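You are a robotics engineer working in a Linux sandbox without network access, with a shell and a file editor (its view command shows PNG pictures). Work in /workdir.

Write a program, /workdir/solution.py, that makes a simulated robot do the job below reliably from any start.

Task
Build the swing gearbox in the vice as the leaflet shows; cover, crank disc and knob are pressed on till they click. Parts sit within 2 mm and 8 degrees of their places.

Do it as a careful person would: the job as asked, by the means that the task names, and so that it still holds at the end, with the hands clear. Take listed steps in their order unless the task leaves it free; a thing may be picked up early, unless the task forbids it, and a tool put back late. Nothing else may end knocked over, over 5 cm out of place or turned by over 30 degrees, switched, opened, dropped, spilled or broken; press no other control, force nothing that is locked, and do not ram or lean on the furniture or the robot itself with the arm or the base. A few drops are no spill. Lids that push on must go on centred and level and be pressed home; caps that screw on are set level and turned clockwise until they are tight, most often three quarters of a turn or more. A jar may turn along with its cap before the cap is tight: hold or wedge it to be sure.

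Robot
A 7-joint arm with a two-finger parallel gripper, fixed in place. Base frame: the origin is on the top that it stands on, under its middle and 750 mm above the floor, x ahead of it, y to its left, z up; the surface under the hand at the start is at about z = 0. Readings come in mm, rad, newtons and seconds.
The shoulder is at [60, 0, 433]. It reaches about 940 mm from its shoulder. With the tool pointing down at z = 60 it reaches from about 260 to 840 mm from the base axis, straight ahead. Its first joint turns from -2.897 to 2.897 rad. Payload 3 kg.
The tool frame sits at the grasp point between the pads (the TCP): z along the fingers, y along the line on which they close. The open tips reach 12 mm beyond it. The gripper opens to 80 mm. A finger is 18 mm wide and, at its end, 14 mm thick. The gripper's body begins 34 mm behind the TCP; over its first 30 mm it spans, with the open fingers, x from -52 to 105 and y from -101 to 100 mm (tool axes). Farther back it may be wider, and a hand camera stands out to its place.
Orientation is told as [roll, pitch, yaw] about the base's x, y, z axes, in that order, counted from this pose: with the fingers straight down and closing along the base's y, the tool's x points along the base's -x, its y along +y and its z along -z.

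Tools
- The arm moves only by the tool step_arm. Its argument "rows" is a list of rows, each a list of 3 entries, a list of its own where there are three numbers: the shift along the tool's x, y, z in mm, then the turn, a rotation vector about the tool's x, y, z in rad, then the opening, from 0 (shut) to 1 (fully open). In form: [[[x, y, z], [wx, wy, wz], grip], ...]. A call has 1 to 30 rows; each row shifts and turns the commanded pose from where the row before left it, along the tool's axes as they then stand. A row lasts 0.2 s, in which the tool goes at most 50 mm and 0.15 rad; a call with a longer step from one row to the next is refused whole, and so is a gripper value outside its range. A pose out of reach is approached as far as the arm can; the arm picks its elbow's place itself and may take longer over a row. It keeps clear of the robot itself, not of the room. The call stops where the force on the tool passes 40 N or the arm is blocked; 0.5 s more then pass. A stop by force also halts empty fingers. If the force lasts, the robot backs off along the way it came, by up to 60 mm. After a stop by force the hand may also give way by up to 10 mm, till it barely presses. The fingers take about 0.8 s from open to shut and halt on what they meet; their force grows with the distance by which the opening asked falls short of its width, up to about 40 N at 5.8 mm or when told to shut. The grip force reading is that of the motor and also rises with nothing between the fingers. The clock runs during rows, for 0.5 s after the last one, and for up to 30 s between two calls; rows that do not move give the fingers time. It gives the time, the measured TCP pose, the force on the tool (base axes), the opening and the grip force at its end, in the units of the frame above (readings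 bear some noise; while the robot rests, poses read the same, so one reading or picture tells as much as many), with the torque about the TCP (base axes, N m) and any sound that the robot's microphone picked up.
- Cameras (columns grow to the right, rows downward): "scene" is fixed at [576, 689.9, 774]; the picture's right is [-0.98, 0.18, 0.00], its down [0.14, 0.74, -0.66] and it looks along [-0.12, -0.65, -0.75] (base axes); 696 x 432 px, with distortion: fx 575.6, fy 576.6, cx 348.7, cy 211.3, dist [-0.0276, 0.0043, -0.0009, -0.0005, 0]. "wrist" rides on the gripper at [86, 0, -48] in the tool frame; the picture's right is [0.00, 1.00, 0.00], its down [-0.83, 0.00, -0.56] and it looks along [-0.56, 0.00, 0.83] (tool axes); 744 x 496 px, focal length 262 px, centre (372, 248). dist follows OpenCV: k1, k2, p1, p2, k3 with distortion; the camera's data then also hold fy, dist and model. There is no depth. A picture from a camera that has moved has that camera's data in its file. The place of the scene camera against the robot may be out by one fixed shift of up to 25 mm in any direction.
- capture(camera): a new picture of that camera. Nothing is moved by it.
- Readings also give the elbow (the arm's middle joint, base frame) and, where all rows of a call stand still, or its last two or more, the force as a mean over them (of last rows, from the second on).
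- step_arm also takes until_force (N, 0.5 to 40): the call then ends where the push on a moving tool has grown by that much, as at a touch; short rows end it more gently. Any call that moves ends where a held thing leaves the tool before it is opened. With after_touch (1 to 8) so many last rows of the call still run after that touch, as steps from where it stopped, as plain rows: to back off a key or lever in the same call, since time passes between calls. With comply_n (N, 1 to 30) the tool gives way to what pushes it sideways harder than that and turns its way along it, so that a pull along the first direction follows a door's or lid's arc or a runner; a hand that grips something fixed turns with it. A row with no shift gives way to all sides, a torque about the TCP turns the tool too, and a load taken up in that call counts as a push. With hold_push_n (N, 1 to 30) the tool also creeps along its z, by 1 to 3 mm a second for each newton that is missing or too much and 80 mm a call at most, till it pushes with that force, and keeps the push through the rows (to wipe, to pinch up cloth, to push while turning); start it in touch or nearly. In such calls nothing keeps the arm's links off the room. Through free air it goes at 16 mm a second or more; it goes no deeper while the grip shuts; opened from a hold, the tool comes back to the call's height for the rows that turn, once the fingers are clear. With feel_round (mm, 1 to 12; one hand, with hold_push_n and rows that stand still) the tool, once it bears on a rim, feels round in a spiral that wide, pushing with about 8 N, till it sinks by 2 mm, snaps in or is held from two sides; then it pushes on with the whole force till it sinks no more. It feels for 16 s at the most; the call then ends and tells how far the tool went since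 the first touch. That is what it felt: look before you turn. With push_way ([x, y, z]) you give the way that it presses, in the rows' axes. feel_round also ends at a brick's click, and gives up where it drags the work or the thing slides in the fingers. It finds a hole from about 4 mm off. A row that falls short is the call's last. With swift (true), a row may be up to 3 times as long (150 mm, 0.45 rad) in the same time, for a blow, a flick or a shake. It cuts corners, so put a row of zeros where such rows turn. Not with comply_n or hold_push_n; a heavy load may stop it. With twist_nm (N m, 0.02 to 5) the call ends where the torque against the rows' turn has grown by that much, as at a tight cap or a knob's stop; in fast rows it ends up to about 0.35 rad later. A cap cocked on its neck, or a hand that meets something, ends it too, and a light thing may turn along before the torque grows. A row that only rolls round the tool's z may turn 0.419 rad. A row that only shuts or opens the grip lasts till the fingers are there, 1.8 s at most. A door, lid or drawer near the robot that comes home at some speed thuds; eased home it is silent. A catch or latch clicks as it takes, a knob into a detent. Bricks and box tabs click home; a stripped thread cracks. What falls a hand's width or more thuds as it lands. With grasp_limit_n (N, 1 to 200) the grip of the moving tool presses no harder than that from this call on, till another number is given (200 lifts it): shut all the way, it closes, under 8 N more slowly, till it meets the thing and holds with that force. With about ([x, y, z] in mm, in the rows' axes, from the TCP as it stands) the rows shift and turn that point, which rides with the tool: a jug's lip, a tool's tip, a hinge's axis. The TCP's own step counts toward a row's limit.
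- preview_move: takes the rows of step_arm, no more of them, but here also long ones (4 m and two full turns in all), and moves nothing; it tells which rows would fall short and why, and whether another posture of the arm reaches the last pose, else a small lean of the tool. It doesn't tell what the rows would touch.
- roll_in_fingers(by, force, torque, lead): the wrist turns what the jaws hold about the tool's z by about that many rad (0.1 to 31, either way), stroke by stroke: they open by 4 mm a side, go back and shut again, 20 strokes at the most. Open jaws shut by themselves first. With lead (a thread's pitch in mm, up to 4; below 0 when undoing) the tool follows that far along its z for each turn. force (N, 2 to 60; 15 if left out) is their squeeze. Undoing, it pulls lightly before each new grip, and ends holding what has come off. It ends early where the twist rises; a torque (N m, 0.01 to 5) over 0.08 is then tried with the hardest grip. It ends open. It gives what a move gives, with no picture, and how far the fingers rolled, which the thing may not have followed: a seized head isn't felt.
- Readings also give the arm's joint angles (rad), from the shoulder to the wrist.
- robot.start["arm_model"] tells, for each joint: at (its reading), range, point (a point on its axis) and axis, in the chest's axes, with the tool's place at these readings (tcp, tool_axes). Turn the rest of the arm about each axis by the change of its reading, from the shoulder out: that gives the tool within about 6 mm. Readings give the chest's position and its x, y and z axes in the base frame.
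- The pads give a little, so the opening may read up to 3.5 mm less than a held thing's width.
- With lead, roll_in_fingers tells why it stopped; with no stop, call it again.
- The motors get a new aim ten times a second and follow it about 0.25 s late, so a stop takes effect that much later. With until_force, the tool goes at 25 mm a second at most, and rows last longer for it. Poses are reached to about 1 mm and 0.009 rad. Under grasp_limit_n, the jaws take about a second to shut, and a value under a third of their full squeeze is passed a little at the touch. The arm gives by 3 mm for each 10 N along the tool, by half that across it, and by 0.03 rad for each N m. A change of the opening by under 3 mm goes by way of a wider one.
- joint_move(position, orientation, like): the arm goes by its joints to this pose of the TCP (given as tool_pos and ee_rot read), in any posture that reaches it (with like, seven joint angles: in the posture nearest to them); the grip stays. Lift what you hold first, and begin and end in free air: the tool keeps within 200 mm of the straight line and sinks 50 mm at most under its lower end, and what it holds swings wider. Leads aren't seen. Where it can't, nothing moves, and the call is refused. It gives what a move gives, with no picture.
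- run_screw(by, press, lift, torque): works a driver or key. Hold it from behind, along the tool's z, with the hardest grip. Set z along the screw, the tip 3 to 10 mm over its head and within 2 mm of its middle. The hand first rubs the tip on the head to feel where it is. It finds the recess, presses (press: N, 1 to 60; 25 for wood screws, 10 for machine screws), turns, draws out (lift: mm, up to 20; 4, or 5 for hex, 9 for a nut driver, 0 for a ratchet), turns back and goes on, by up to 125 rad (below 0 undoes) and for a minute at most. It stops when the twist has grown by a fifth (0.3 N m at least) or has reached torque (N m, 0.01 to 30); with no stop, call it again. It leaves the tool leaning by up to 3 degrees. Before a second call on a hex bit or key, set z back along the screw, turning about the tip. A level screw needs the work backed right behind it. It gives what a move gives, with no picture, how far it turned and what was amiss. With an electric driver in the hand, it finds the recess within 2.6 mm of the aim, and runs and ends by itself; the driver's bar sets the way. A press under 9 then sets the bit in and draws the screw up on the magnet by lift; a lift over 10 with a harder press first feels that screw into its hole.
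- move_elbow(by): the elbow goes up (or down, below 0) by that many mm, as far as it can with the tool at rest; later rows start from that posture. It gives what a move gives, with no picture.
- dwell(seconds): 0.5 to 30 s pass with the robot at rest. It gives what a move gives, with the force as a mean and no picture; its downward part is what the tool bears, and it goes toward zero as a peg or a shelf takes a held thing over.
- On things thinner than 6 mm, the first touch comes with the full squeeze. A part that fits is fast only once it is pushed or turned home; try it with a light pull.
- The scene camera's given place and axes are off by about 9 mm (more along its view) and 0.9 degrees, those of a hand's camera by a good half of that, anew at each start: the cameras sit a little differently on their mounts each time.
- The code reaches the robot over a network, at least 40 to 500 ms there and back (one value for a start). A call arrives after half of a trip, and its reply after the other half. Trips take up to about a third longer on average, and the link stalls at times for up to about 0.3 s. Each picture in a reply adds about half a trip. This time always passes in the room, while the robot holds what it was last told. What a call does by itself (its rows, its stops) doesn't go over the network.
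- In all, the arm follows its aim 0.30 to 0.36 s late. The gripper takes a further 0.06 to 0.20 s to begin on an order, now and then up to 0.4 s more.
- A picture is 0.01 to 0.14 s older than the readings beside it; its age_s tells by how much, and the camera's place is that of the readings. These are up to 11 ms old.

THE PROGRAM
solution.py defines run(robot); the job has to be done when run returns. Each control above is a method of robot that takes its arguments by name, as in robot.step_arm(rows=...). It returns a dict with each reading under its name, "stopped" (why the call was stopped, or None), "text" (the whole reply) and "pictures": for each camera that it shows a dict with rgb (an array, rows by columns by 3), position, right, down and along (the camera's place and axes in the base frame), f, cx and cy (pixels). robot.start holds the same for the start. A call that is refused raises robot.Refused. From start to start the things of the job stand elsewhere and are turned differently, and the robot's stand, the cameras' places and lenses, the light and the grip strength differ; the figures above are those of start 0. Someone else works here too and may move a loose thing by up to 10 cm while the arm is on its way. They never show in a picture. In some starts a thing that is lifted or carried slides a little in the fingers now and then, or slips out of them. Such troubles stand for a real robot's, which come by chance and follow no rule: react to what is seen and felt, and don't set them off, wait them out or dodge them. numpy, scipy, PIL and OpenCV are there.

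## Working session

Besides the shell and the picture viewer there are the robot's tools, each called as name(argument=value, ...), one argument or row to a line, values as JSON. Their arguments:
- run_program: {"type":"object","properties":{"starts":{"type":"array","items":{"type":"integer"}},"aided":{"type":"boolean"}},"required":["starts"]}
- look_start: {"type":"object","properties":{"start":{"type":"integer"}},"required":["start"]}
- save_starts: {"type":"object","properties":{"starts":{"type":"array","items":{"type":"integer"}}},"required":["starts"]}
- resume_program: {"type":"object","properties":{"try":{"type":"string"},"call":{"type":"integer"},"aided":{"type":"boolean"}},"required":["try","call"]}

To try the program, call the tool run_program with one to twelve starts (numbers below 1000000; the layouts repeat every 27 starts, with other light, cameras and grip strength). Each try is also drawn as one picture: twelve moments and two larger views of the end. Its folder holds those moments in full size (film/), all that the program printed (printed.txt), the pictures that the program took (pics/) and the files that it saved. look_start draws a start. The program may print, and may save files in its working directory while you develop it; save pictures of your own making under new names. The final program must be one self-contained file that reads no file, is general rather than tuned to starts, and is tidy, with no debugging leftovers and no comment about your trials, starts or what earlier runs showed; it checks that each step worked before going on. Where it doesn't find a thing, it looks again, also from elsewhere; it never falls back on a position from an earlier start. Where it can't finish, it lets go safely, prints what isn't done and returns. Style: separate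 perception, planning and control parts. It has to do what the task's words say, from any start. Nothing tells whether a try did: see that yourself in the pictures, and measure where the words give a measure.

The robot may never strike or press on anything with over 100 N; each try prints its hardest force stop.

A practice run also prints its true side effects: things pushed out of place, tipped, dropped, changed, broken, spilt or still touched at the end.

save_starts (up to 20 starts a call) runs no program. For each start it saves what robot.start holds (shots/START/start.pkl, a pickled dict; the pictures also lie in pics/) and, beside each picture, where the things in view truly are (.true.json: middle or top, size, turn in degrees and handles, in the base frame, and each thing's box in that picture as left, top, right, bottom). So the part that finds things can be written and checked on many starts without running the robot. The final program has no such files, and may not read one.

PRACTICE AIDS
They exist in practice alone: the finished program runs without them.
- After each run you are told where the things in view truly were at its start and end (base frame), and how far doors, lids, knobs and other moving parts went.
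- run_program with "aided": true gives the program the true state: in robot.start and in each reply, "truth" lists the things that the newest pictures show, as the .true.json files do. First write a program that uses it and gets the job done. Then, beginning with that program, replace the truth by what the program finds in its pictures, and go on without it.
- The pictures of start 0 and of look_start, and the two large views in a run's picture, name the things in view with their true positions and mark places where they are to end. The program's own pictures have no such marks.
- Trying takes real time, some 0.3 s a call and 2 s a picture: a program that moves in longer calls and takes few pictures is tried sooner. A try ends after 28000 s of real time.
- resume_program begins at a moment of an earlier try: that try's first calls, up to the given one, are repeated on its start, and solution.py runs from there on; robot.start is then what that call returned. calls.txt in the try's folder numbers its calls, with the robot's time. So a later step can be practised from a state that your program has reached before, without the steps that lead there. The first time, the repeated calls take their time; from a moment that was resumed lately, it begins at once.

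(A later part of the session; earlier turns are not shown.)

```bash
cd /workdir && cat src/30_motion.py src/40_arm.py
```

```text
# ======================================================================================
# Planning
# ======================================================================================

class Kinematics:
    """The arm's joints, from the model that the robot gives at the start."""

    def __init__(self, start):
        model = start['arm_model']
        chest = shift(*start['chest position'])
        chest[:3, :3] = np.transpose(start['chest axes'])
        self.home = np.array(model['at'])
        self.low, self.high = np.transpose(model['range'])
        self.points = carry(chest, model['point'])
        self.axes = np.array(model['axis']) @ chest[:3, :3].T
        self.axes /= norm(self.axes, axis=1, keepdims=True)
        self.tool = chest @ shift(*model['tcp'])
        tool_axes = chest[:3, :3] @ np.transpose(model['tool_axes'])
        self.tool[:3, :3] = Rotation.from_matrix(tool_axes).as_matrix()

    def forward(self, joints):
        """The tool's pose, a point on each joint's axis, and those axes."""
        links = np.tile(np.eye(4), (7, 1, 1))
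        turns = self.axes * (joints - self.home)[:, None]
        links[:, :3, :3] = Rotation.from_rotvec(turns).as_matrix()
        links[:, :3, 3] = self.points - np.einsum('nij,nj->ni', links[:, :3, :3], self.points)
        links = np.array(list(itertools.accumulate(links, np.matmul)))
        points = np.einsum('nij,nj->ni', links[:, :3, :3], self.points) + links[:, :3, 3]
        return links[-1] @ self.tool, points, np.einsum('nij,nj->ni', links[:, :3, :3], self.axes)

    def solve(self, pose, joints, may_swivel=False):
        """The joints near these that reach the pose; or None."""
        joints, ease = np.array(joints, float), np.array([1, 1, may_swivel, 1, 1, 1, 1])
        for _ in range(30):
            tool, points, axes = self.forward(joints)
            error = np.r_[(pose - tool)[:3, 3] / 1000, tool[:3, :3] @ rotation_between(tool, pose)]
            if abs(error).max() < 1e-4:
                return joints
            jacobian = np.hstack([np.cross(axes, tool[:3, 3] - points) / 1000, axes]).T * ease
            step = np.linalg.solve(jacobian @ jacobian.T + 1e-5 * np.eye(6), error) @ jacobian
            joints += step * min(1, 0.5 / abs(step).max())
        return None

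    def follow(self, poses, swivel):
        """The joints along some poses, with the elbow up and swung aside by `swivel`; or None."""
        bearing = np.degrees(np.arctan2(poses[0][1, 3], poses[0][0, 3]))
        middle = np.degrees(self.low[6] + self.high[6]) / 2
        roll = np.radians(bearing - yaw_of(poses[0]))
        joints, postures = [np.radians(bearing) - swivel, 0.5, swivel, 2.1, 0, 0.7, roll], []
        for pose in poses:
            joints = self.solve(pose, joints)
            if joints is None or postures and abs(joints - postures[-1]).max() > 1:
                return None
            if not postures:
                joints[6] = np.radians(middle + wrapped(np.degrees(joints[6]) - middle))
            postures.append(joints)
        return postures

    def spare(self, joints):
        """How far the joint that is nearest to its limit is from it."""
        return min((joints - self.low).min(), (self.high - joints).min())

    def balls(self, joints):
        """Centres and radii of balls that enclose the elbow, the forearm and the wrist."""
        _, p, a = self.forward(joints)
        balls = [(p[2], 62), (p[3] + 55 * a[3], 72), (p[3] - 55 * a[3], 72), (p[4], 64),
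                 (p[6] - 150 * a[6], 58), (p[6] - 75 * a[6], 56)]
        balls += [(p[4] - back * a[4], 62) for back in (180, 240, 300)]
        balls += [(p[4] - back * a[4] + 72 * a[5], 57) for back in (0, 60, 120, 180)]
        return [np.array(column) for column in zip(*balls)]


def skin(stack, spacing):
    """Points all over a stack of four-cornered cross-sections."""
    def between(a, b):
        return np.linspace(a, b, int(np.ceil(norm(b - a, axis=-1).max() / spacing)) + 1)
    face = between(between(*stack[0][:2]), between(*stack[0][:1:-1])).reshape(-1, 3)
    rings = np.vstack([between(a, b)[1:] for a, b in zip(stack, stack[1:])])
    sides = [between(ring[i - 1], ring[i])[1:] for ring in rings for i in range(4)]
    return np.vstack([face, *sides])


FINGER_SKIN = skin(hand_sections(0)[0], 2.5)
HAND_SKIN = np.vstack([skin(stack, 7) for stack in hand_sections(0)[2:]])
AMPLE = 12.0        # more room than this is never asked for
HUB = (0, -70, 0)   # over this point of the tray the hand is free to turn
EASY = 0.8          # the greatest strain on the arm where there is a choice
LEAST_SPARE = 0.08  # no joint goes nearer to its limit
CRUISE = 135.0      # a height of the tool at which it clears the gearbox


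def hand_room(tool, opening, scene):
    """The room between the hand and the scene; the hand's body is granted 4 mm extra."""
    finger = FINGER_SKIN + (0, opening / 2, 0)
    points = carry(tool, np.vstack([HAND_SKIN, finger, finger * (1, -1, 1)]))
    distances = distance_to(scene, points, AMPLE + 4)
    distances[:len(HAND_SKIN)] -= 4
    return distances.min()


class Router:
    """Finds postures and ways for the arm that keep it off the scene."""

    def __init__(self, kinematics, tray):
        self.kinematics = kinematics
        self.hub = carry(tray.pose, HUB)

    def arm_room(self, joints, scene):
        centres, radii = self.kinematics.balls(joints)
        return (distance_to(scene, centres, 150) - radii).min()

    def posture(self, tools, scene):
        """The least strain with which the arm passes through some poses, and its first joints."""
        least, best = np.inf, None
        for swivel in (0, 0.3, -0.3, 0.6, -0.6, 0.9, -0.9, 1.2, -1.2):
            if abs(swivel) >= least:
                break
            postures = self.kinematics.follow(tools, swivel)
            if postures is None:
                continue
            room = min(self.arm_room(joints, scene) for joints in postures)
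            spare = min(map(self.kinematics.spare, postures))
            strain = abs(swivel) + max(0, 50 - room) / 20 + 5 * max(0, 0.25 - spare)
            if room > AMPLE and spare > LEAST_SPARE and strain < least:
                least, best = strain, postures[0]
        return least, best

    def strain(self, tools, scene):
        return self.posture(tools, scene)[0]

    def keeps_posture(self, joints, pose, scene):
        """Tells whether the arm can go to a pose close by without changing its posture."""
        joints = self.kinematics.solve(pose, joints)
        return (joints is not None and self.kinematics.spare(joints) > LEAST_SPARE
                and self.arm_room(joints, scene) > AMPLE)

    def route(self, joints, goals, opening, load, scene):
        """The stops (pose, joints) on a free way to the first of some poses that follow closely.

        `load` holds points of the held part, in the tool's frame.
        """
        def room(posture):
            tool = self.kinematics.forward(posture)[0]
            carried = distance_to(scene, carry(tool, load), AMPLE).min(initial=AMPLE)
            return min(hand_room(tool, opening, scene), self.arm_room(posture, scene), carried)

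        def fit_for_stop(posture):
            return posture is not None and self.kinematics.spare(posture) > 0 and room(posture) > 9

        def free(first, last):
            needed = 0.8 * min(room(first), room(last)) - 0.3
            postures = np.linspace(first, last, int(abs(last - first).max() / 0.04) + 3)
            return all(room(posture) > min(needed, needed / 0.8) for posture in postures[1:-1])

        def over(place, height, roll):
            """The stop with the fingers straight down at a place and the last joint at `roll`."""
            bearing = np.degrees(np.arctan2(place[1], place[0]))
            pose = shift(*place[:2], height) @ tool_turn(bearing)
            _, posture = self.posture([pose], scene)
            if posture is None:
                return pose, None
            return pose @ turn(z=np.degrees(roll - posture[6])), np.r_[posture[:6], roll]

        def lifted(pose, posture, height):
            if height <= pose[2, 3] + 3:
                return []
            higher = shift(z=height - pose[2, 3]) @ pose
            return [(higher, self.kinematics.solve(higher, posture, may_swivel=True))]

        def ways():
            yield []
            for height in (CRUISE - 40, CRUISE, CRUISE + 35, CRUISE + 80):
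                up, down = lifted(start, joints, height), lifted(goal, last, height)
                yield up + down
                halfway = (start + goal)[:2, 3] / 2
                yield up + [over(halfway, height, (joints[6] + last[6]) / 2)] + down
                yield up + [over(self.hub, height, posture[6]) for posture in (joints, last)] + down

        start, goal = self.kinematics.forward(joints)[0], goals[0]
        _, last = self.posture(goals, scene)
        for way in ways() if last is not None else ():
            postures = [joints, *(posture for _, posture in way), last]
            if all(map(fit_for_stop, postures[1:-1])) and all(map(free, postures, postures[1:])):
                return [*way, (goal, last)]
        raise Setback('there is no free way for the arm')


CAMERA = shift(86, 0, -49) @ turn(y=-34.2) @ turn(z=90)     # the wrist camera in the tool's frame


def cautious_scene(tray):
    """What may be in the way while only the tray has been seen."""
    leaflets = [Body(LEAFLET, tray.pose @ shift(x, 172) @ turn(x=LEAFLET_SLOPE))
                for x in (-120, 120)]
    return [tray, Body(VICE, tray.pose), Body(ROOM, tray.pose), Body(STAND, np.eye(4)), *leaflets]


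def survey_poses(router, tray, scene, spread=0.0):
    """Poses that show the whole workplace, turned in enough ways to calibrate the camera."""
    wishes = ((0, -60, 270, 270, -20), (40, 110, 240, 270, -10), (150, -30, 230, 165, -22),
              (-20, -90, 190, 90, 4), (-150, -30, 230, 15, -22))
    poses = []
    for x, y, z, yaw, pitch in wishes:
        eye = tray.pose @ shift(x * (1 + spread), y * (1 + spread), z)
        options = (eye @ turn(z=swing) @ tool_turn(yaw, pitch) @ shift(*-CAMERA[:3, 3])
                   for swing in (0, 15, -15, 30, -30, 50, -50))
        poses += itertools.islice((pose for pose in options
                                   if hand_room(pose, FULL_OPENING, scene) >= AMPLE
                                   and router.strain([pose], scene) < EASY), 1)
    return sorted(poses, key=lambda pose: router.posture([pose], scene)[1][6])


def parking_pose(router, tray, tool, scene):
    """An easy pose high over the tray, turned as little as may be from `tool`."""
    poses = [tray.pose @ shift(*HUB) @ shift(x, -20, 230) @ tool_turn(yaw)
             for x in (0, -100, 100) for yaw in range(0, 360, 45)]
    costs = [router.strain([pose], scene) + norm(rotation_between(tool, pose)) for pose in poses]
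    return poses[np.argmin(costs)]


def viewing_pose(router, target, tool, eyes, scene, hiders):
    """A pose not far from `tool` that shows a point from another side than these eyes; or None."""
    def direction(eye):
        return (eye - target) / norm(eye - target)

    def cost(pose):
        ray = direction(carry(pose, CAMERA[:3, 3]))
        novelty = min([0.75] + [norm(ray - direction(eye)) for eye in eyes])
        way = norm((pose - tool)[:3, 3]) / 300 + norm(rotation_between(tool, pose)) / 2
        return way + pose[2, 3] / 40 - 8 * novelty

    around = target + cylinder(7, (0, 0), None).rims[0]
    options = [shift(*target[:2], height) @ tool_turn(yaw_of(tool) + swing) @ shift(*offset)
               for height in (100, 125, 150, 180) for swing in range(0, 360, 30)
               for offset in ((15, 0), (-70, 95), (-70, -95), (-50, 45), (-50, -45), (-45, 0))]
    for least_seen, pose in itertools.product((0.6, 0.3, 0), sorted(options, key=cost)):
        right, down, along = carry(inv(pose @ CAMERA), target)
        if (max(abs(right), 1.6 * abs(down)) < along
                and in_sight(around, carry(pose, CAMERA[:3, 3]), hiders).mean() >= least_seen
                and hand_room(pose, FULL_OPENING, scene) >= AMPLE
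                and router.strain([pose], scene) < EASY):
            return pose
    return None


# ======================================================================================
# Control
# ======================================================================================

class Arm:
    """Gives the robot its orders and keeps its latest readings."""

    def __init__(self, robot):
        self.robot = robot
        self.readings = robot.start
        self.aim = self.tool
        self.grip = min(1.0, self.opening / FULL_OPENING)
        self.sounds = ''

    @property
    def tool(self):
        pose = shift(*self.readings['tool_pos'])
        pose[:3, :3] = Rotation.from_euler('xyz', self.readings['ee_rot']).as_matrix()
        return pose @ FINGERS_DOWN

    @property
    def joints(self):
        return np.array(self.readings['joint angles'])

    @property
    def opening(self):
        return self.readings['grip_width']

    @property
    def force(self):
        return np.array(self.readings.get('mean force', self.readings['ft_force']))

    def view(self, camera):
        picture = self.robot.capture(camera=camera)['pictures'][camera]
        return View.of(picture, self.tool, self.opening)

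    def jump(self, pose, joints=None):
        """Goes to a pose by the joints, which ends nearer to it than a straight move."""
        angles = Rotation.from_matrix((pose @ FINGERS_DOWN)[:3, :3]).as_euler('xyz')
        like = self.joints if joints is None else joints
        self._order(self.robot.joint_move, pose, position=pose[:3, 3].tolist(),
                    orientation=angles.tolist(), like=like.tolist())

    def settle(self, pose):
        """Goes to a pose close by, once more if it misses it by much."""
        for _ in range(2):
            self.jump(pose)
            if norm((pose - self.tool)[:3, 3]) < 0.6 or norm(self.force) > 3:
                break

    def slide(self, pose, step=15.0, touch=None):
        """Goes straight to a pose, or till the force has grown by `touch`: then gives True."""
        start, travel = self.aim, (pose - self.aim)[:3, 3]
        rotation = rotation_between(start, pose)
        count = int(np.clip(np.ceil(max(norm(travel) / step, norm(rotation) / 0.05)), 1, 30))
        frames = [start @ turn(*np.degrees(rotation) * i / count) for i in range(count)]
        rows = [[(travel @ frame[:3, :3] / count).tolist(), (rotation / count).tolist(), self.grip]
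                for frame in frames]
        guard = {'until_force': touch} if touch else {}
        return self._order(self.robot.step_arm, pose, rows=rows, **guard)

    def is_held_down(self):
        """Tries with a light pull whether the thing in the fingers is fast."""
        start = self.tool
        for rise in (1, 2, 3):
            self.jump(shift(z=rise) @ start)
            if self.force[2] < -2.5:
                self.jump(start)
                return True
        return False

    def set_opening(self, opening, squeeze=200.0):
        """Moves the fingers. If they jam as they spread, they draw back, and it gives False."""
        opening = np.clip(opening, 0, FULL_OPENING)
        if self.grip and abs(opening - self.opening) < 1:
            return True
        self.grip = float(opening / FULL_OPENING)
        rows = [[[0, 0, 0], [0, 0, 0], self.grip]] * 2
        for _ in range(2):
            self._order(self.robot.step_arm, self.aim, rows=rows, grasp_limit_n=squeeze)
            if self.opening > opening - 1.5:
                return True
        self.set_opening(self.opening - 6)
        return False

    def _order(self, control, aim, **arguments):
        """Runs one of the robot's controls; tells whether it ended at a touch, as asked."""
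        try:
            self.readings = control(**arguments)
        except self.robot.Refused as refusal:
            raise Refusal(f'the robot refused a move: {refusal}') from refusal
        lines = self.readings['text'].splitlines()
        self.sounds += ''.join(line for line in lines if 'heard:' in line)
        stopped = self.readings['stopped']
        self.aim = self.tool if stopped else aim
        if stopped and 'as was asked' not in stopped:
            raise Setback(stopped.split(';')[0])
        return bool(stopped)
```

```bash
cd /workdir && cat src/35_grasps.py src/20_views.py
```

```text
# ---- Grasps --------------------------------------------------------------------------

APPROACH = 35.0     # the last stretch to a part is straight
SHOVE = 25.0        # how far a part is shoved out of a tight spot
LEAST_ROOM = 0.6
PAD_MIDDLE = 3.5


@dataclass(frozen=True, eq=False)
class Grasp:
    """The poses of the tool and of the part as it is taken, and the fingers' openings."""
    tool: np.ndarray
    part_pose: np.ndarray
    width: float
    opening: float
    for_fitting: bool


def way_in(tool):
    """The poses before a grasp, at it, and after it."""
    return [tool @ shift(z=-APPROACH), tool, shift(z=APPROACH) @ tool]


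def best_opening(tool, width, scene):
    """The room on the way in and out with the best opening, and that opening."""
    way = [tool, tool @ shift(z=-12), shift(z=15) @ tool, *way_in(tool)[::2]]
    best = (-np.inf, 0.0)
    for gap in np.minimum((2.5, 4, 6), (FULL_OPENING - width) / 2):
        room = AMPLE
        for pose in way:
            room = min(room, hand_room(pose, width + 2 * gap, scene))
            if room < LEAST_ROOM:
                return best
        best = max(best, (min(room, gap) + 0.1 * (room + gap), width + 2 * gap))
    return best


def fitting_pose(part, vice, height, offset=(0, 0)):
    """The pose of a held part over its seat. One that leans comes down from that side."""
    aside = part.lean / 25 * max(0, height - part.entries[0] - 2)
    x, y = np.add(part.seat[:2], offset)
    return vice.pose @ shift(x - aside, y, height) @ turn(y=-part.lean)


def fitting_grasp(part, pose, vice, router, scene):
    """A grasp from straight above in which an upright part can be fitted; or None."""
    def hold(spin, rise=0.0):
        return shift(z=part.tips + rise + TIP) @ tool_turn(spin)

    if tilt_of(pose) > 1:
        return None
    spins = range(0, 360, 180 if part.flat_sided else 10)
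    ends = {spin: [fitting_pose(part, vice, height) @ hold(spin)
                   for height in (part.lowest, part.hover)] for spin in spins}
    rooms = {spin: hand_room(ends[spin][0], part.width - 1, scene) for spin in spins}
    ends = {spin: router.posture(ends[spin], scene) for spin in spins
            if rooms[spin] > min(4.5, max(rooms.values()) - 0.2)}
    for rise in (0.0, 0.9, 1.5):
        options = []
        for spin in ends if part.keyed else spins:
            tool = pose @ hold(spin, rise)
            room, opening = best_opening(tool, part.width, scene)
            strain, joints = router.posture(way_in(tool), scene) if room > 0 else (np.inf, None)
            for end in [spin] if part.keyed else ends:
                end_strain, end_joints = ends[end]
                if strain + end_strain < np.inf:
                    merit = (room + 0.3 * min(rooms[end], 6) - 3 * (strain + end_strain)
                             - 0.2 * abs(joints[6] - end_joints[6]))
                    part_pose = pose @ turn(z=spin - end)
                    options.append((merit, Grasp(tool, part_pose, part.width, opening, True)))
        if options:
            return max(options, key=lambda option: option[0])[1]
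    return None


def pinch(part, hold):
    """The width of a part between the pads in a hold, and the length along which they touch."""
    heights = np.arange(0.25, part.shape.high[2], 0.5)
    x, _, z = carry(inv(hold), heights[:, None] * (0, 0, 1)).T
    inside = 9 - np.max([abs(x), abs(z - PAD_MIDDLE), 0.57 * (abs(x) + z - PAD_MIDDLE)], axis=0)
    centres, halves = part.shape.centres.T, part.shape.halves.T
    spanned = abs(heights[:, None] - centres[2]) < halves[2]
    widths = np.max(2 * (centres[1] + halves[1]) * spanned, axis=1)
    width = widths[inside > -2].max(initial=0)
    return width, 0.5 * np.sum((inside > 1.5) & (widths == width))


PITCHES = np.array([tool_turn(0, pitch) for pitch in range(-60, 47, 2)])
HAND_CORNERS = np.vstack(hand_sections(0)[2:]).reshape(-1, 3)
FINGER_CORNERS = hand_sections(0)[0].reshape(-1, 3)


def setting_down(part, held):
    """The cost and the tool's pose over the table that leave a held part most nearly upright."""
    ups = PITCHES[:, 2, :3]
    touching = np.max(-ups @ carry(held, part.shape.points).T, axis=1)
    heights = np.max([touching, np.max(-ups @ FINGER_CORNERS.T, axis=1) + 1,
                      np.max(-ups @ HAND_CORNERS.T, axis=1) + 9], axis=0)
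    rising = ups @ held[:3, 2]
    tilts = np.degrees(np.arccos(np.clip(abs(rising) if part.reversible else rising, -1, 1)))
    costs = tilts + 2 * (heights - touching) ** 2 + 2 * (heights - touching) + 1 + ups[:, 2]
    return costs.min(), shift(z=heights[costs.argmin()]) @ PITCHES[costs.argmin()]


def at_rest(body, floor):
    """The pose of a body once it has tipped onto its nearest end or side, on a floor this high."""
    tilt, hinge = tilt_of(body.pose), np.cross((0, 0, 1), body.pose[:3, 2])
    hinge *= (90 * round(tilt / 90) - tilt) / (norm(hinge) + 1e-9)
    pivot = shift(*min(body.points, key=lambda point: point[2]))
    tipped = body.at(nudged(body.pose, pivot, (0, 0, 0, *hinge)))
    return shift(z=floor - tipped.points[:, 2].min()) @ tipped.pose


def cheapest_grasp(options, body, router, scene):
    """The best of some (cost, tool's pose, width) that hand and arm have room for; or None."""
    tips = [carry(tool, (FINGER_CORNERS[:12] + (0, width / 2 + 2.5, 0)) * (1, side, 1))
            for _, tool, width in options for side in (1, -1)]
    roomy = distance_to(scene, np.reshape(tips, (-1, 24, 3)), 1).min(1) >= LEAST_ROOM
    best, least = None, np.inf
    for cost, tool, width in sorted(itertools.compress(options, roomy), key=lambda each: each[0]):
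        if cost > least - 2:
            break
        room, opening = best_opening(tool, width, [*scene, body])
        if room > 0 and cost + 8 / room < least and router.strain(way_in(tool), scene) < 1.3:
            best, least = Grasp(tool, body.pose, width, opening, False), cost + 8 / room
    return best


def turning_grasp(part, pose, vice, router, scene, level=False):
    """The grasp in which a part can be set down most nearly upright; or None.

    With `level`, the fingers close on a part that lies on its side from the same height.
    """
    if not part.flat_sided:
        axis, tilt = pose[:3, 2], tilt_of(pose)
        towards = np.degrees(np.arctan2(axis[1], axis[0]))
        spin = 0 if 5 < tilt < 175 else (yaw_of(vice.pose) - towards) * np.sign(axis[2])
        pose = shift(*pose[:3, 3]) @ turn(z=towards) @ turn(y=tilt) @ turn(z=spin)
    spins = [pose @ turn(z=spin) for spin in range(0, 360, 180 if part.flat_sided or level else 15)]
    options = []
    for pitch in range(-180, 180, 4):
        turns = np.array(spins) @ tool_turn(0, pitch)
        frames = np.array(spins)[(turns[:, 2, 2] < -0.45) & (abs(turns[:, 2, 1]) < 0.45)]
        places = itertools.product(np.arange(-6, part.shape.high[2] + 7, 2.5), (0, 2.5, 5, 7))
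        for height, aside in places if len(frames) else ():
            pads = shift(-aside * np.sign(pitch), 0, height) @ tool_turn(0, pitch)
            hold = pads @ shift(z=-PAD_MIDDLE)
            width, length = pinch(part, hold)
            tools = frames @ hold
            tools = tools[np.min(tools[:, 2, :3] @ HAND_CORNERS.T + tools[:, 2, 3:], axis=1) > 5]
            if len(tools) and length >= min(4, part.shape.high[2] / 3):
                cost = setting_down(part, inv(hold))[0] + 40 / length
                options += [(cost + 4 * tool[2, 2], tool, width) for tool in tools]
    return cheapest_grasp(options, Body(part.shape, pose), router, scene)


def freeing_grasp(part, pose, router, scene):
    """Any firm grasp, across a part or end on, that gets it out of a tight spot; or None."""
    body, options = Body(part.shape, pose), []
    across = [(pose @ turn(z=spin))[:3, 1] for spin in range(0, 360, 90 if part.flat_sided else 10)]
    closings = [line for line in (pose[:3, 2], -pose[:3, 2], *across) if abs(line[2]) < 0.6]
    for line, pitch, aside in itertools.product(closings, range(-45, 46, 15), range(-6, 7, 3)):
        yaw, slope = np.degrees([np.arctan2(-line[0], line[1]), np.arcsin(line[2])])
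        attitude = turn(z=yaw) @ turn(x=slope) @ tool_turn(0, pitch)
        frame = shift(*body.middle) @ attitude @ shift(aside)
        x, y, z = carry(inv(frame), body.points).T
        for bite in (2.2, 4, 6, 8, 11, 14) if abs(x).min() < 7 else ():
            tips = z[abs(x) < 7].min() + bite
            near, firm = (y[(abs(x) < 9 + margin) & (z < tips + margin)] for margin in (1.5, -2))
            if np.ptp(firm) > max(np.ptp(near) - 0.2, 2.5):
                tool = frame @ shift(0, (near.min() + near.max()) / 2, tips - TIP)
                options.append((20 / bite + abs(aside) / 2 + 8 * tool[2, 2], tool, np.ptp(near)))
    return cheapest_grasp(options, body, router, scene)


def shoving_stroke(part, pose, router, scene):
    """Poses in which the shut fingers come down by a part and shove it into the open; or None."""
    def openness(frame):
        ring = carry(frame, cylinder(20, (3, 18), None, at=(SHOVE, 0)).rims[:2])
        return distance_to(scene, ring + (0, 0, 3), 6).mean()

    body = Body(part.shape, pose)
    foot = shift(*body.middle[:2], body.points[:, 2].min())
    up = shift(z=np.ptp(body.points[:, 2]) + 25)
    fingers = np.vstack([FINGER_SKIN, FINGER_SKIN * (1, -1, 1)])
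    frames = [foot @ turn(z=way) for way in range(0, 360, 10)]
    for frame in sorted(frames, key=openness, reverse=True):
        points = carry(inv(frame), body.points)
        trail = [points + (length, 0, 1.5) for length in np.linspace(4, SHOVE, 6)]
        if distance_to(scene, carry(frame, trail), 1).min() < -2.5:
            continue
        for aside, pitch, rise, yaw in itertools.product(
                (0, 5, -5, 10, -10), (0, -20, 20), (1.5, 6.5), (90, 270, 0, 180)):
            tool = shift(y=aside) @ tool_turn(yaw, pitch) @ shift(z=-TIP)
            tool = shift(z=rise - carry(tool, fingers)[:, 2].min()) @ tool
            x, y, z = carry(tool, fingers).T
            low = z < points[:, 2].max() - 1
            if not (low & (abs(y) < 1.5)).any():
                continue
            start, end = (frame @ shift(points[:, 0].min() - x[low].max() + length) @ tool
                          for length in (-2.5, SHOVE))
            stroke = [up @ start, start, (start + end) / 2, end, up @ end]
            if (all(hand_room(each, 0, scene) > LEAST_ROOM for each in np.roll(stroke, -1, axis=0))
                    and router.strain(stroke, scene) < EASY):
                return stroke
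    return None


def free_spot(part, held, tray, router, scene):
    """The tool's pose that sets a held part down before the tray, with room to take it anew."""
    tilt, down = setting_down(part, held)
    holds = [down, shift(z=20) @ PITCHES[0], shift(z=36) @ PITCHES[-1]] if tilt > 45 else [down]
    least, best = np.inf, None
    places = itertools.product((-220, -170, -250), (0, -70, 70, -140, 140, -210, 210))
    for (y, x), yaw in itertools.product(places, range(0, 360, 45)):
        frame = tray.pose @ shift(x, y) @ turn(z=yaw)
        tools = frame @ holds
        if (least > 0.2 and all(norm((body.pose - frame)[:2, 3]) > 65 for body in scene)
                and all(hand_room(shift(z=AMPLE) @ tool, FULL_OPENING, scene) > AMPLE - 2
                        for tool in tools)):
            strain = max(router.strain(way_in(tool)[::-1], scene) for tool in tools)
            if strain < least:
                least, best = strain, tools[0]
    if best is None:
        raise Setback('there is no free spot on the table')
    note('free spot', least, (inv(tray.pose) @ best)[:2, 3], yaw_of(inv(tray.pose) @ best))
    return best


# ======================================================================================
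# Perception
# ======================================================================================

@dataclass(frozen=True, eq=False)
class View:
    """A picture, as the logarithm of its colours, with the poses of its camera and the tool."""
    image: np.ndarray
    camera: np.ndarray
    focal: float
    centre: tuple
    tool: np.ndarray
    opening: float

    @classmethod
    def of(cls, picture, tool, opening):
        camera = shift(*picture['position'])
        axes = np.column_stack([picture[axis] for axis in ('right', 'down', 'along')])
        camera[:3, :3] = Rotation.from_matrix(axes).as_matrix()
        image = np.log(np.asarray(picture['rgb'], np.float32) + 10)
        centre = (picture['cx'] - 0.5, picture['cy'] - 0.5)
        return cls(image, camera, picture['f'], centre, tool, opening)

    def corrected(self, mount, cast):
        return replace(self, camera=self.camera @ mount, image=self.image - np.float32(cast))

    @property
    def eye(self):
        return self.camera[:3, 3]

    @cached_property
    def tones(self):
        """Redness, blueness and brightness of each pixel."""
        red, green, blue = cv2.split(cv2.GaussianBlur(self.image, (0, 0), 0.6))
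        return cv2.merge([red - green, blue - green, green])

    @cached_property
    def clear(self):
        """Tells for each pixel whether it is off the picture's border and off the hand."""
        mask = np.pad(np.ones(np.subtract(self.image.shape[:2], 4), np.uint8), 2)
        for stack in hand_sections(self.opening)[:3]:
            for piece in zip(stack, stack[1:]):
                corners = np.vstack(piece)
                fill_hull(mask, self.project(carry(self.tool, corners)), 0)
        return cv2.erode(mask, np.ones((7, 7), np.uint8))

    def project(self, points):
        """The pixels of these points; NaN for those behind the camera."""
        local = (points - self.eye) @ self.camera[:3, :3]
        depth = np.where(local[..., 2:] > 5, local[..., 2:], np.nan)
        return self.focal * local[..., :2] / depth + self.centre

    def rays(self, pixels):
        local = np.column_stack([(pixels - self.centre) / self.focal, np.ones(len(pixels))])
        return local / norm(local, axis=1, keepdims=True) @ self.camera[:3, :3].T


def sample(image, pixels, method=cv2.INTER_NEAREST):
    """The image's values at a grid of pixels; zero outside it."""
    grid = np.nan_to_num(pixels, nan=-9).clip(-9, 9999).astype(np.float32)
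    return cv2.remap(image, grid, None, method)


def fill_hull(image, pixels, value):
    pixels = pixels[~np.isnan(pixels[:, 0])]
    if len(pixels):
        cv2.fillConvexPoly(image, cv2.convexHull(np.int32(16 * pixels)), value, shift=4)


# ---- The large things, from a map of the table ---------------------------------------

class TableMap:
    """The views laid flat on a grid in the xy plane of a frame, where no known body hides it."""
    CELL = 4

    def __init__(self, views, frame, reach, bodies=()):
        self.frame = frame
        self.grid = np.mgrid[-reach[0]:reach[0]:self.CELL, -reach[1]:reach[1]:self.CELL, :1].T[0]
        self.points = carry(frame, self.grid)
        tones, self.seen = [], []
        for view in views:
            pixels = view.project(self.points)
            open_to_view = in_sight(self.points.reshape(-1, 3), view.eye, bodies)
            tones.append(sample(view.tones, pixels))
            self.seen.append(sample(view.clear, pixels) * open_to_view.reshape(pixels.shape[:2]))
        self.redness, self.blueness, _ = np.moveaxis(tones, -1, 0)

    def share(self, votes):
        """For each cell, the share of the views that see it and vote for it."""
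        return np.float32(np.sum(votes * self.seen, 0) / np.maximum(np.sum(self.seen, 0), 1))

    def best_match(self, layer, stencil, yaws):
        """The score and the pose at which a stencil of (xs, ys, weight) rectangles fits best."""
        def match(yaw):
            middle = 260 // self.CELL
            window = np.zeros((2 * middle + 1,) * 2, np.float32)
            for xs, ys, weight in stencil:
                corners = carry(turn(z=yaw), list(itertools.product(xs, ys, [0])))
                fill_hull(window, corners[:, :2] / self.CELL + middle, weight)
            scores = cv2.filter2D(layer, -1, window / np.sum(window > 0))
            _, score, _, (column, row) = cv2.minMaxLoc(scores)
            return score, yaw, row, column

        _, rough, _, _ = max(map(match, yaws))
        score, yaw, row, column = max(map(match, range(rough - 4, rough + 5)))
        return score, self.frame @ shift(*self.grid[row, column]) @ turn(z=yaw)


def find_tray(views):
    """The rough pose of the tray, from its green floor amid the wood; None if it isn't seen."""
    table = TableMap(views, shift(500, 0, TRAY_FLOOR), (500, 700))
    green = table.share((table.redness < -0.08) & (table.blueness < 0.02))
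    wood = table.share(table.redness > 0.07)
    stencil = [(*np.outer(TRAY_INSIDE, (-1, 1)), 1)]
    score, pose = table.best_match(green - wood, stencil, range(0, 180, 6))

    def likeness(pose):
        """The wheel lies at one end of the tray, and the robot stands before it."""
        at_wheel = norm(table.points - carry(pose, WHEEL.rack), axis=-1) < 55
        return min(table.share(table.redness > 0.5)[at_wheel].sum() / 6, 2) + (inv(pose)[1, 3] < 0)

    if score < 0.3:
        return None
    return max((pose @ shift(z=-TRAY_FLOOR) @ turn(z=flip) for flip in (0, 180)), key=likeness)


def find_obstacles(views, tray):
    """The room, the robot's stand, the leaflet, and other large things on the table."""
    def other_than_wood(table):
        return table.share(table.redness - table.blueness < 0.25)

    known = [Body(ROOM, tray.pose), Body(STAND, np.eye(4))]
    table = TableMap(views, tray.pose @ shift(y=225), (480, 105))
    stencil = [((-210, 210), (4, 16), 1), ((-210, 210), (-16, 0), -1)]
    score, foot = table.best_match(other_than_wood(table), stencil, range(-16, 17, 4))
    if score < 0.5:
        raise Setback('the leaflet is not seen')
    known.append(Body(LEAFLET, foot @ turn(x=LEAFLET_SLOPE)))

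    table = TableMap(views, tray.pose, (560, 300), [tray, *known])
    covered = np.uint8(other_than_wood(table) > 0.9)
    heaps = cv2.morphologyEx(covered, cv2.MORPH_OPEN, np.ones((8, 8)))
    count, labels = cv2.connectedComponents(heaps)
    for label in range(1, count):
        cells = table.grid[labels == label]
        xs, ys, _ = zip(cells.min(0) - 15, cells.max(0) + 15)
        known.append(Body(Shape([box(xs, ys, (0, HEAP_HEIGHT), None, 30)]), tray.pose))
    return known


# ---- Exact poses, from edges ---------------------------------------------------------

def outline(shape, eye):
    """Points on the edges that a shape shows to an eye in its frame, and the edges' directions."""
    edges = [(mark.rims[0], np.cross((0, 0, 1), mark.rims[2])) for mark in shape.marks]
    for solid in shape.outlined:
        bottom, top, normals = solid.rims
        along = np.cross((0, 0, 1), normals)
        side_shows = np.sum(np.cross(along, top - bottom) * (eye - top), axis=1) > 0
        for rim, face_shows in ((top, eye[2] > top[0, 2]), (bottom, eye[2] < bottom[0, 2])):
            edges.append((rim[side_shows != face_shows], along[side_shows != face_shows]))
        for i in np.flatnonzero(side_shows != np.roll(side_shows, 1)):
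            line = np.linspace(bottom[i], top[i], int(solid.half[2] * 1.3) + 2)[1:-1]
            edges.append((line, np.tile((0, 0, 1.0), (len(line), 1))))
    return [np.vstack(column) for column in zip(*edges)]


@dataclass
class Edges:
    """Points of a body's outline, where a view shows them, and how many were looked for."""
    points: np.ndarray
    pixels: np.ndarray
    normals: np.ndarray
    sought: int

    def misses(self, view, pose):
        return np.sum((view.project(carry(pose, self.points)) - self.pixels) * self.normals, 1)


def match_edges(view, body, scene, reach):
    """Looks across a body's outline, `reach` pixels to each side, for the sharpest change."""
    points, directions = outline(body.shape, carry(inv(body.pose), view.eye))
    placed = carry(body.pose, points)
    pixels = view.project(placed)
    along = view.project(carry(body.pose, points + 0.1 * directions)) - pixels
    shown = (sample(view.clear, pixels[None])[0] > 0) & in_sight(placed, view.eye, [body, *scene])
    points, pixels, along = points[shown], pixels[shown], along[shown]
    if not shown.any():
        return Edges(points, pixels, along, 0)
    along /= norm(along, axis=1, keepdims=True) + 1e-9
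    normals = along[:, ::-1] * (1, -1)
    offsets = np.arange(-reach - 1, reach + 1.01, 0.25)
    across = pixels[:, None] + offsets[:, None] * normals[:, None]
    profiles = np.mean([np.exp(sample(view.image, across + side * along[:, None], cv2.INTER_CUBIC))
                        for side in (-1, 0, 1)], axis=0)
    level = np.median(profiles, axis=(1, 2))[:, None]
    change = norm(profiles[:, 4:] - profiles[:, :-4], axis=2) / level
    before, here, after = change[:, :-2], change[:, 1:-1], change[:, 2:]
    offsets = offsets[3:-3]
    strength = here * (here > before) * (here >= after) * np.exp(-0.5 * (offsets / reach) ** 2)
    strength *= sample(view.clear, across[:, 3:-3])
    summits = offsets + 0.125 * (before - after) / np.minimum(before - 2 * here + after, -1e-6)
    pixels = pixels + summits[np.arange(len(pixels)), strength.argmax(1)][:, None] * normals
    found = strength.max(1) > 0.09
    return Edges(points[found], pixels[found], normals[found], len(points))


def fit_edges(views, bodies, scene, slack, reaches, mount_slack=0.0, axes=np.eye(4)):
    """Moves the bodies, and perhaps the camera on its mount, until their outlines match.

    A slack tells how far each of the three shifts and turns (in `axes`) may plausibly go.
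    Gives the moved bodies, the share of each one's outline that is seen, and the mount's pose.
    """
    slacks = np.array([*[slack] * len(bodies), np.broadcast_to(mount_slack, 6)], float)
    frames = [shift(*(body.middle - axes[:3, 3])) @ axes for body in bodies]
    pairs = list(itertools.product(range(len(bodies)), range(len(views))))

    def state(amounts):
        motions = slacks.copy()
        motions[slacks > 0] *= amounts
        mount = nudged(np.eye(4), np.eye(4), motions[-1])
        return ([body.at(nudged(body.pose, *how)) for body, *how in zip(bodies, frames, motions)],
                [replace(view, camera=view.camera @ mount) if slacks[-1].any() else view
                 for view in views], mount)

    def misses(amounts, edges):
        moved, seen, _ = state(amounts)
        return [each.misses(seen[v], moved[b].pose) for (b, v), each in zip(pairs, edges)]

    amounts = np.zeros(np.count_nonzero(slacks))
    for reach in reaches:
        moved, seen, _ = state(amounts)
        edges = [match_edges(seen[v], moved[b], [*scene, *moved], reach) for b, v in pairs]
        amounts = least_squares(lambda x: np.concatenate([*misses(x, edges), 0.3 * x]), amounts,
                                loss='cauchy', f_scale=reach / 4, x_scale='jac', max_nfev=12).x
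    close = np.reshape([np.sum(abs(miss) < 0.8) for miss in misses(amounts, edges)],
                       (len(bodies), -1))
    sought = np.reshape([each.sought for each in edges], close.shape)
    moved, _, mount = state(amounts)
    return moved, close.sum(1) / np.maximum(sought.sum(1), 10), mount


def calibrate(views, tray_pose):
    """The tray, the vice, and how the wrist camera sits on its mount."""
    mount_slack = (4, 4, 4, 0.6, 0.6, 0.6)
    fixtures = Body(Shape(TRAY.solids + VICE.solids, TRAY.marks + VICE.marks, 0), tray_pose)
    [fixtures], _, rough = fit_edges(views, [fixtures], [], (8, 8, 0, 0, 0, 2),
                                     (16, 10, 6, 4, 3), mount_slack)
    views = [view.corrected(rough, 0) for view in views]
    bodies = [Body(TRAY, fixtures.pose), Body(VICE, fixtures.pose),
              Body(COVER.shape, fixtures.pose @ shift(*COVER.rack))]
    (tray, vice, _), shares, fine = fit_edges(views, bodies, [], (8, 8, 0.5, 0, 0, 2),
                                              (2, 2, 1.5), mount_slack)
    if min(shares[:2]) < 0.7:
        raise Setback('the edges of the tray and the vice are not seen clearly')
    return tray, vice, rough @ fine
```

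```bash
cd /workdir && ls runs | tail -30 && ls runs/040_start101 && sed -n 165,205p runs/040_start101/calls.txt | cut -c1-260
```

```text
035_start38
036_start35
037_start35
038_start39
038_start40
038_start41
038_start42
038_start43
038_start44
038_start45
038_start46
039_start39
039_start40
039_start41
039_start45
039_start46
039_start47
040_start100
040_start101
040_start102
040_start103
040_start104
040_start105
040_start106
040_start107
040_start108
040_start109
040_start110
040_start111
041_start101
calls.txt
film
film.png
pics
printed.txt
solution.py
165 291.6 s joint_move
166 291.8 s capture
167 293.5 s joint_move
168 296.7 s joint_move
169 298.0 s joint_move
170 298.2 s capture
171 305.3 s step_arm
172 306.9 s joint_move
173 309.3 s joint_move
174 310.9 s joint_move
175 311.1 s capture
176 313.4 s step_arm
177 314.6 s joint_move
178 315.7 s joint_move
179 317.4 s step_arm
180 319.7 s step_arm
181 321.9 s joint_move
182 324.4 s joint_move
183 325.7 s joint_move
184 325.9 s capture
185 327.6 s step_arm
186 328.8 s joint_move
187 329.9 s joint_move
188 332.0 s step_arm
189 333.9 s step_arm
190 336.2 s step_arm
191 338.1 s step_arm
192 339.3 s joint_move
193 339.5 s capture
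194 341.9 s joint_move
195 342.1 s capture
196 345.2 s step_arm
197 349.0 s joint_move
198 349.2 s capture
199 351.5 s joint_move
200 351.9 s capture
201 354.2 s joint_move
202 354.5 s capture
203 358.4 s joint_move
204 358.6 s capture
205 362.7 s joint_move
```

```bash
cd /workdir && cat solution.py | head -60; cat runs/041*/printed.txt; cat dev/spy.py; ls dev
```

```text
def run(robot):
    def show(t,r): print(t,r['tool_pos'],r['ee_rot'],r['ft_force'],r['grip_width'],r['grip_force'],[l for l in r['text'].splitlines() if 'heard' in l])
    r=robot.start; show('start',r); w=r['grip_width']
    robot.capture(camera='wrist')
    show('open',robot.step_arm(rows=[[[0,0,0],[0,0,0],(w+7)/80]]*2,grasp_limit_n=200))
    robot.capture(camera='wrist')
    show('up',robot.step_arm(rows=[[[0,0,-12],[0,0,0],(w+7)/80]]*3,until_force=8))
start [426.4, 50.7, 84.0] [0.004, -0.002, -0.085] [-0.1, 0.6, 10.8] 20.9 44.3 ['heard: snap']
open [426.4, 50.7, 84.1] [0.004, -0.002, -0.085] [-1.4, -0.4, -0.9] 27.8 0.1 []
up [425.0, 50.7, 114.6] [-0.005, -0.002, -0.085] [-0.3, -0.2, -0.7] 27.8 0.0 []


# ---- development only
import pickle as _pk, time as _time, sys as _sys, traceback as _tb
np.set_printoptions(precision=2,suppress=True,linewidth=200)
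_LOG=open('notes.txt','w')
def note(*a): print('#',*[np.r_[x[:3,3],tilt_of(x)].round(1) if getattr(x,'shape',0)==(4,4) else '%.2f'%x if isinstance(x,(float,np.floating)) else np.array(x) if isinstance(x,tuple) else x for x in a],file=_LOG,flush=True)
class Spy:
    def __init__(s,robot):
        s.r=robot; s.start=robot.start; s.Refused=robot.Refused; s.log=[]; s.last=robot.start; s.truth={}; s.n=0; s.note(robot.start); s.job=None
    def note(s,o):
        for t in o.get('truth') or []: s.truth[t['name']]=dict(t,n=s.n)
    def state(s):
        j=s.job
        if j is None or j.place is None: return None
        pl=j.place
        return dict(tray=pl.tray.pose,vice=pl.vice.pose,mount=pl.mount,cast=pl.cast,leaflet=pl.obstacles[2].pose,poses={p.name:P.copy() for p,P in pl.poses.items()},part=j.part and j.part.name,held=None if j.held is None else j.held.copy(),fitted=[p.name for p in pl.fitted],doubtful=[p.name for p in pl.doubtful])
    def __getattr__(s,name):
        def call(**kw):
            f=_sys._getframe(1); st=[]; part=None
            while f:
                st.append(f.f_code.co_name)
                if part is None and isinstance(f.f_locals.get('part'),Part): part=f.f_locals['part'].name
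                f=f.f_back
            st=[x for x in st[:st.index('build') if 'build' in st else 4][::-1] if x not in('_order','view','fit')]
            try: o=getattr(s.r,name)(**kw)
            except s.Refused as e: note('REFUSED',name,str(e)); raise
            s.n+=1; s.note(o); tag='/'.join(st)
            if name=='capture':
                pic=dict(o['pictures'][kw['camera']]); f=f'x{len(s.log):03d}.png'; cv2.imwrite(f,pic.pop('rgb')[...,::-1])
                s.log.append(dict(pic,file=f,tag=tag,part=part,n=s.n,truth=dict(s.truth),state=s.state(),read={k:v for k,v in s.last.items() if k not in('pictures','truth','text','arm_model')}))
                print(s.n,tag,f,file=_LOG,flush=True)
            else:
                s.last=o; P=shift(*o['tool_pos']); P[:3,:3]=Rotation.from_euler('xyz',o['ee_rot']).as_matrix(); P=P@FINGERS_DOWN; ex=''
                if s.job and s.job.place:
                    P=inv(s.job.place.vice.pose)@P; r=s.job.router.arm_room(np.array(o['joint angles']),s.job.place.obstacles); ex=' ARM%.0f'%r if r<20 else ''
                extra=[l for l in o['text'].splitlines() if 'heard' in l]
                print(s.n,'%.0fs'%o['time_s'],tag,P[:3,3].round(1),'y%.0f'%yaw_of(P),'F',np.array(o['ft_force']).round(0),'w',o['grip_width'],'q3 %.1f'%o['joint angles'][2]+ex,(o['stopped'] or '')[:110],*extra,file=_LOG,flush=True)
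            return o
        return call
_Job=Job; _run=run
def Job(robot):
    robot.job=_Job(robot); return robot.job
def run(robot):
    spy=Spy(robot); _pk.dump({k:v for k,v in robot.start.items() if k!='pictures'},open('start.pkl','wb'))
    try: _run(spy)
    except Exception: note(_tb.format_exc()); raise
    finally: _pk.dump(spy.log,open('log.pkl','wb')); note('cpu',_time.process_time())
ba0.pkl
ba0.py
ba1.pkl
ba1.py
ba2.py
col.pkl
collect.py
crop.py
drops.py
drops2.py
e1.py
ed.py
fk.py
g.py
hand0.py
layouts.py
lib.py
mkplaces.py
mont.py
ov.py
ov1.py
ov2.py
places.pkl
pose_disc.pkl
pose_gear.pkl
pose_knob.pkl
resume.py
spy.py
t1.py
t_base.py
t_bg.py
t_cal.py
t_case.py
t_col.py
t_dims.py
t_edge.py
t_find.py
t_got.py
t_got2.py
t_in.py
t_insp.py
t_leaf.py
t_loc.py
t_mc.py
t_moved.py
t_obs.py
t_pics.py
t_plan.py
t_pose.py
t_r.py
t_rack.py
t_ref.py
t_rs.py
t_sag.py
t_show.py
t_slip.py
t_spot.py
t_spot2.py
t_spots.py
t_stock.py
t_sum.py
t_tone.py
t_tray.py
t_true.py
t_v2.py
t_vice.py
t_view.py
true.pkl
x_drag.py
xlib.py
```

```bash
cd /workdir && ls runs/041_start101/pics && python -c "
import cv2,glob,numpy as np
fs=sorted(glob.glob('runs/041_start101/pics/*wrist.png'))[-2:]
print(fs)
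im=[cv2.resize(cv2.imread(f)[200:480,220:520],None,fx=3,fy=3,interpolation=cv2.INTER_CUBIC) for f in fs]
cv2.imwrite('v/a.png',np.hstack(im))
"; cat dev/t_sum.py; grep -h -B3 -A4 'press/slide' runs/039_start45/notes.txt | cut -c1-200 | tail -40
```

```text
224_wrist.json
224_wrist.png
226_wrist.json
226_wrist.png
['runs/041_start101/pics/224_wrist.png', 'runs/041_start101/pics/226_wrist.png']
from lib import *
import re
runs=sorted(os.path.basename(d) for a in sys.argv[1:] for d in glob.glob('/workdir/runs/'+a+'*'))
for d in runs:
    T=open(f'/workdir/runs/{d}/notes.txt').read(); L=getlog(d)
    num=lambda k,i=0:[float(l.split()[len(k.split())+1+i]) for l in T.splitlines() if l.startswith('# '+k+' ')] or [np.nan]
    worst={}
    for l in L:
        s=l['state']; h=l['truth'].get('gearbox housing')
        if not s or not h or h['n']!=l['n']: continue
        V=shift(*h['centre'][:2])@turn(z=h['yaw'])@shift(-8.25)
        for p in PARTS:
            t=l['truth'].get(p.name)
            if t and t['n']==l['n'] and (p.name in s['fitted'] or l['tag'].startswith('inspect') and l['part']==p.name):
                e=carry(inv(V),t['centre'])-boxc(Body(p.shape,shift(*p.seat))); worst[p.name]=(norm(e[:2]),e[2],min(t.get('tilt',0),180-t.get('tilt',0)),p.keyed*abs(wrapped(t['yaw']-h['yaw'])))
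    W=np.array(list(worst.values()) or [[0]*4])
    F=max(norm(np.array(m.split(),float)) for m in re.findall(r'F \[(.*?)\]',T))
    print(d,'n',len(worst),'xy %.1f z %.1f..%.1f tilt %.0f yaw %.0f'%(W[:,0].max(),W[:,1].min(),W[:,1].max(),W[:,2].max(),W[:,3].max()),'| thr',len(num('thread'))-9,'insp %.1f'%min(num('inspect')),'pre %.1f %.1f'%(min(num('pregrasp')),max(num('pregrasp',1))),'blue %.2f'%min(num('blue')),'snaps',T.count('heard: snap'),'F %.0f'%F,'ARM',min([int(x) for x in re.findall(r'ARM(-?\d+)',T)] or [99]),*set(re.findall(r'heard: (?!snap)(.*)',T)))
    for l in T.splitlines():
        if re.match('# (SAG|SETBACK|Trace|REFUSED)',l): print('     ',l[:150])
338 546s thread/settle/jump [-0.1 -0.2 91.1] y0 F [-0. -0.  0.] w 49.2 q3 -0.0 
339 547s thread/jump [-0.1 -0.1 86.6] y0 F [ 0. -0.  0.] w 49.2 q3 -0.0 
# thread 0.33 [-0.05 -0.12] [ 0.  -0.5  0.2]
340 550s press/slide [-0.1  0.4 74.9] y0 F [-1.  0.  0.] w 49.2 q3 -0.0 stopped in row 9: the force on the tool changed by as much as was asked; the commanded pose now lies on the ro heard: snap
# seat -0.37 [-0.05  0.35]
341 551s let_go/set_opening [ 0.6 -0.1 74.7] y0 F [0. 0. 0.] w 55.8 q3 -0.0 
342 554s retreat/draw_out/slide [ -0.9  -0.2 110.8] y0 F [-0. -1. -1.] w 55.8 q3 -0.0 
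343 555s inspect/look_at/set_opening [ -0.9  -0.2 110.8] y0 F [1. 0. 0.] w 79.8 q3 -0.0 
--
438 710s thread/settle/jump [11.1  0.  94.9] y-50 F [-0.  1. -1.] w 20.8 q3 -0.0 
439 711s thread/jump [11.3  0.  90.1] y-50 F [ 1. -0.  0.] w 20.8 q3 -0.0 
# thread 0.03 [0.3  0.09] [ 0.6 -0.3  0.2]
440 713s press/slide [11.9  0.3 84.4] y-50 F [-1. -1. 11.] w 20.8 q3 -0.0  heard: snap
# seat -0.67 [0.94 0.43]
441 715s let_go/set_opening [11.9  0.3 84.6] y-50 F [ 0.  0. -0.] w 27.5 q3 -0.0 
442 717s retreat/draw_out/slide [ 11.   -0.8 113.1] y-50 F [-0. -0.  1.] w 27.5 q3 -0.0 
443 719s inspect/look_at/set_opening [ 10.9  -0.8 113.1] y-50 F [-0. -0. -1.] w 79.7 q3 -0.0 
--
523 842s thread/settle/jump [-13.1  -0.1 110.3] y-170 F [ 0. -0.  0.] w 15.6 q3 -0.0 
524 843s thread/jump [-13.   -0.  105.2] y-170 F [-0. -0.  0.] w 15.6 q3 0.0 
# thread -0.20 [-0.19 -0.03] [-0.2 -0.3  0. ]
525 845s press/slide [-11.7   0.8  99.6] y-170 F [-1. -0.  2.] w 15.6 q3 0.0 stopped in row 7: the force on the tool changed by as much as was asked; the commanded pose now lies on the ro heard: snap
# seat 0.20 [1.07 0.76]
526 846s let_go/set_opening [-11.5  -0.2  99.3] y-170 F [-0.  1.  0.] w 22.5 q3 0.0 
527 848s retreat/draw_out/slide [-12.4  -0.2 133.9] y-170 F [0. 0. 1.] w 22.5 q3 0.0 
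528 850s inspect/look_at/set_opening [-12.3  -0.2 133.9] y-170 F [-0. -1. -0.] w 79.9 q3 0.0 
```

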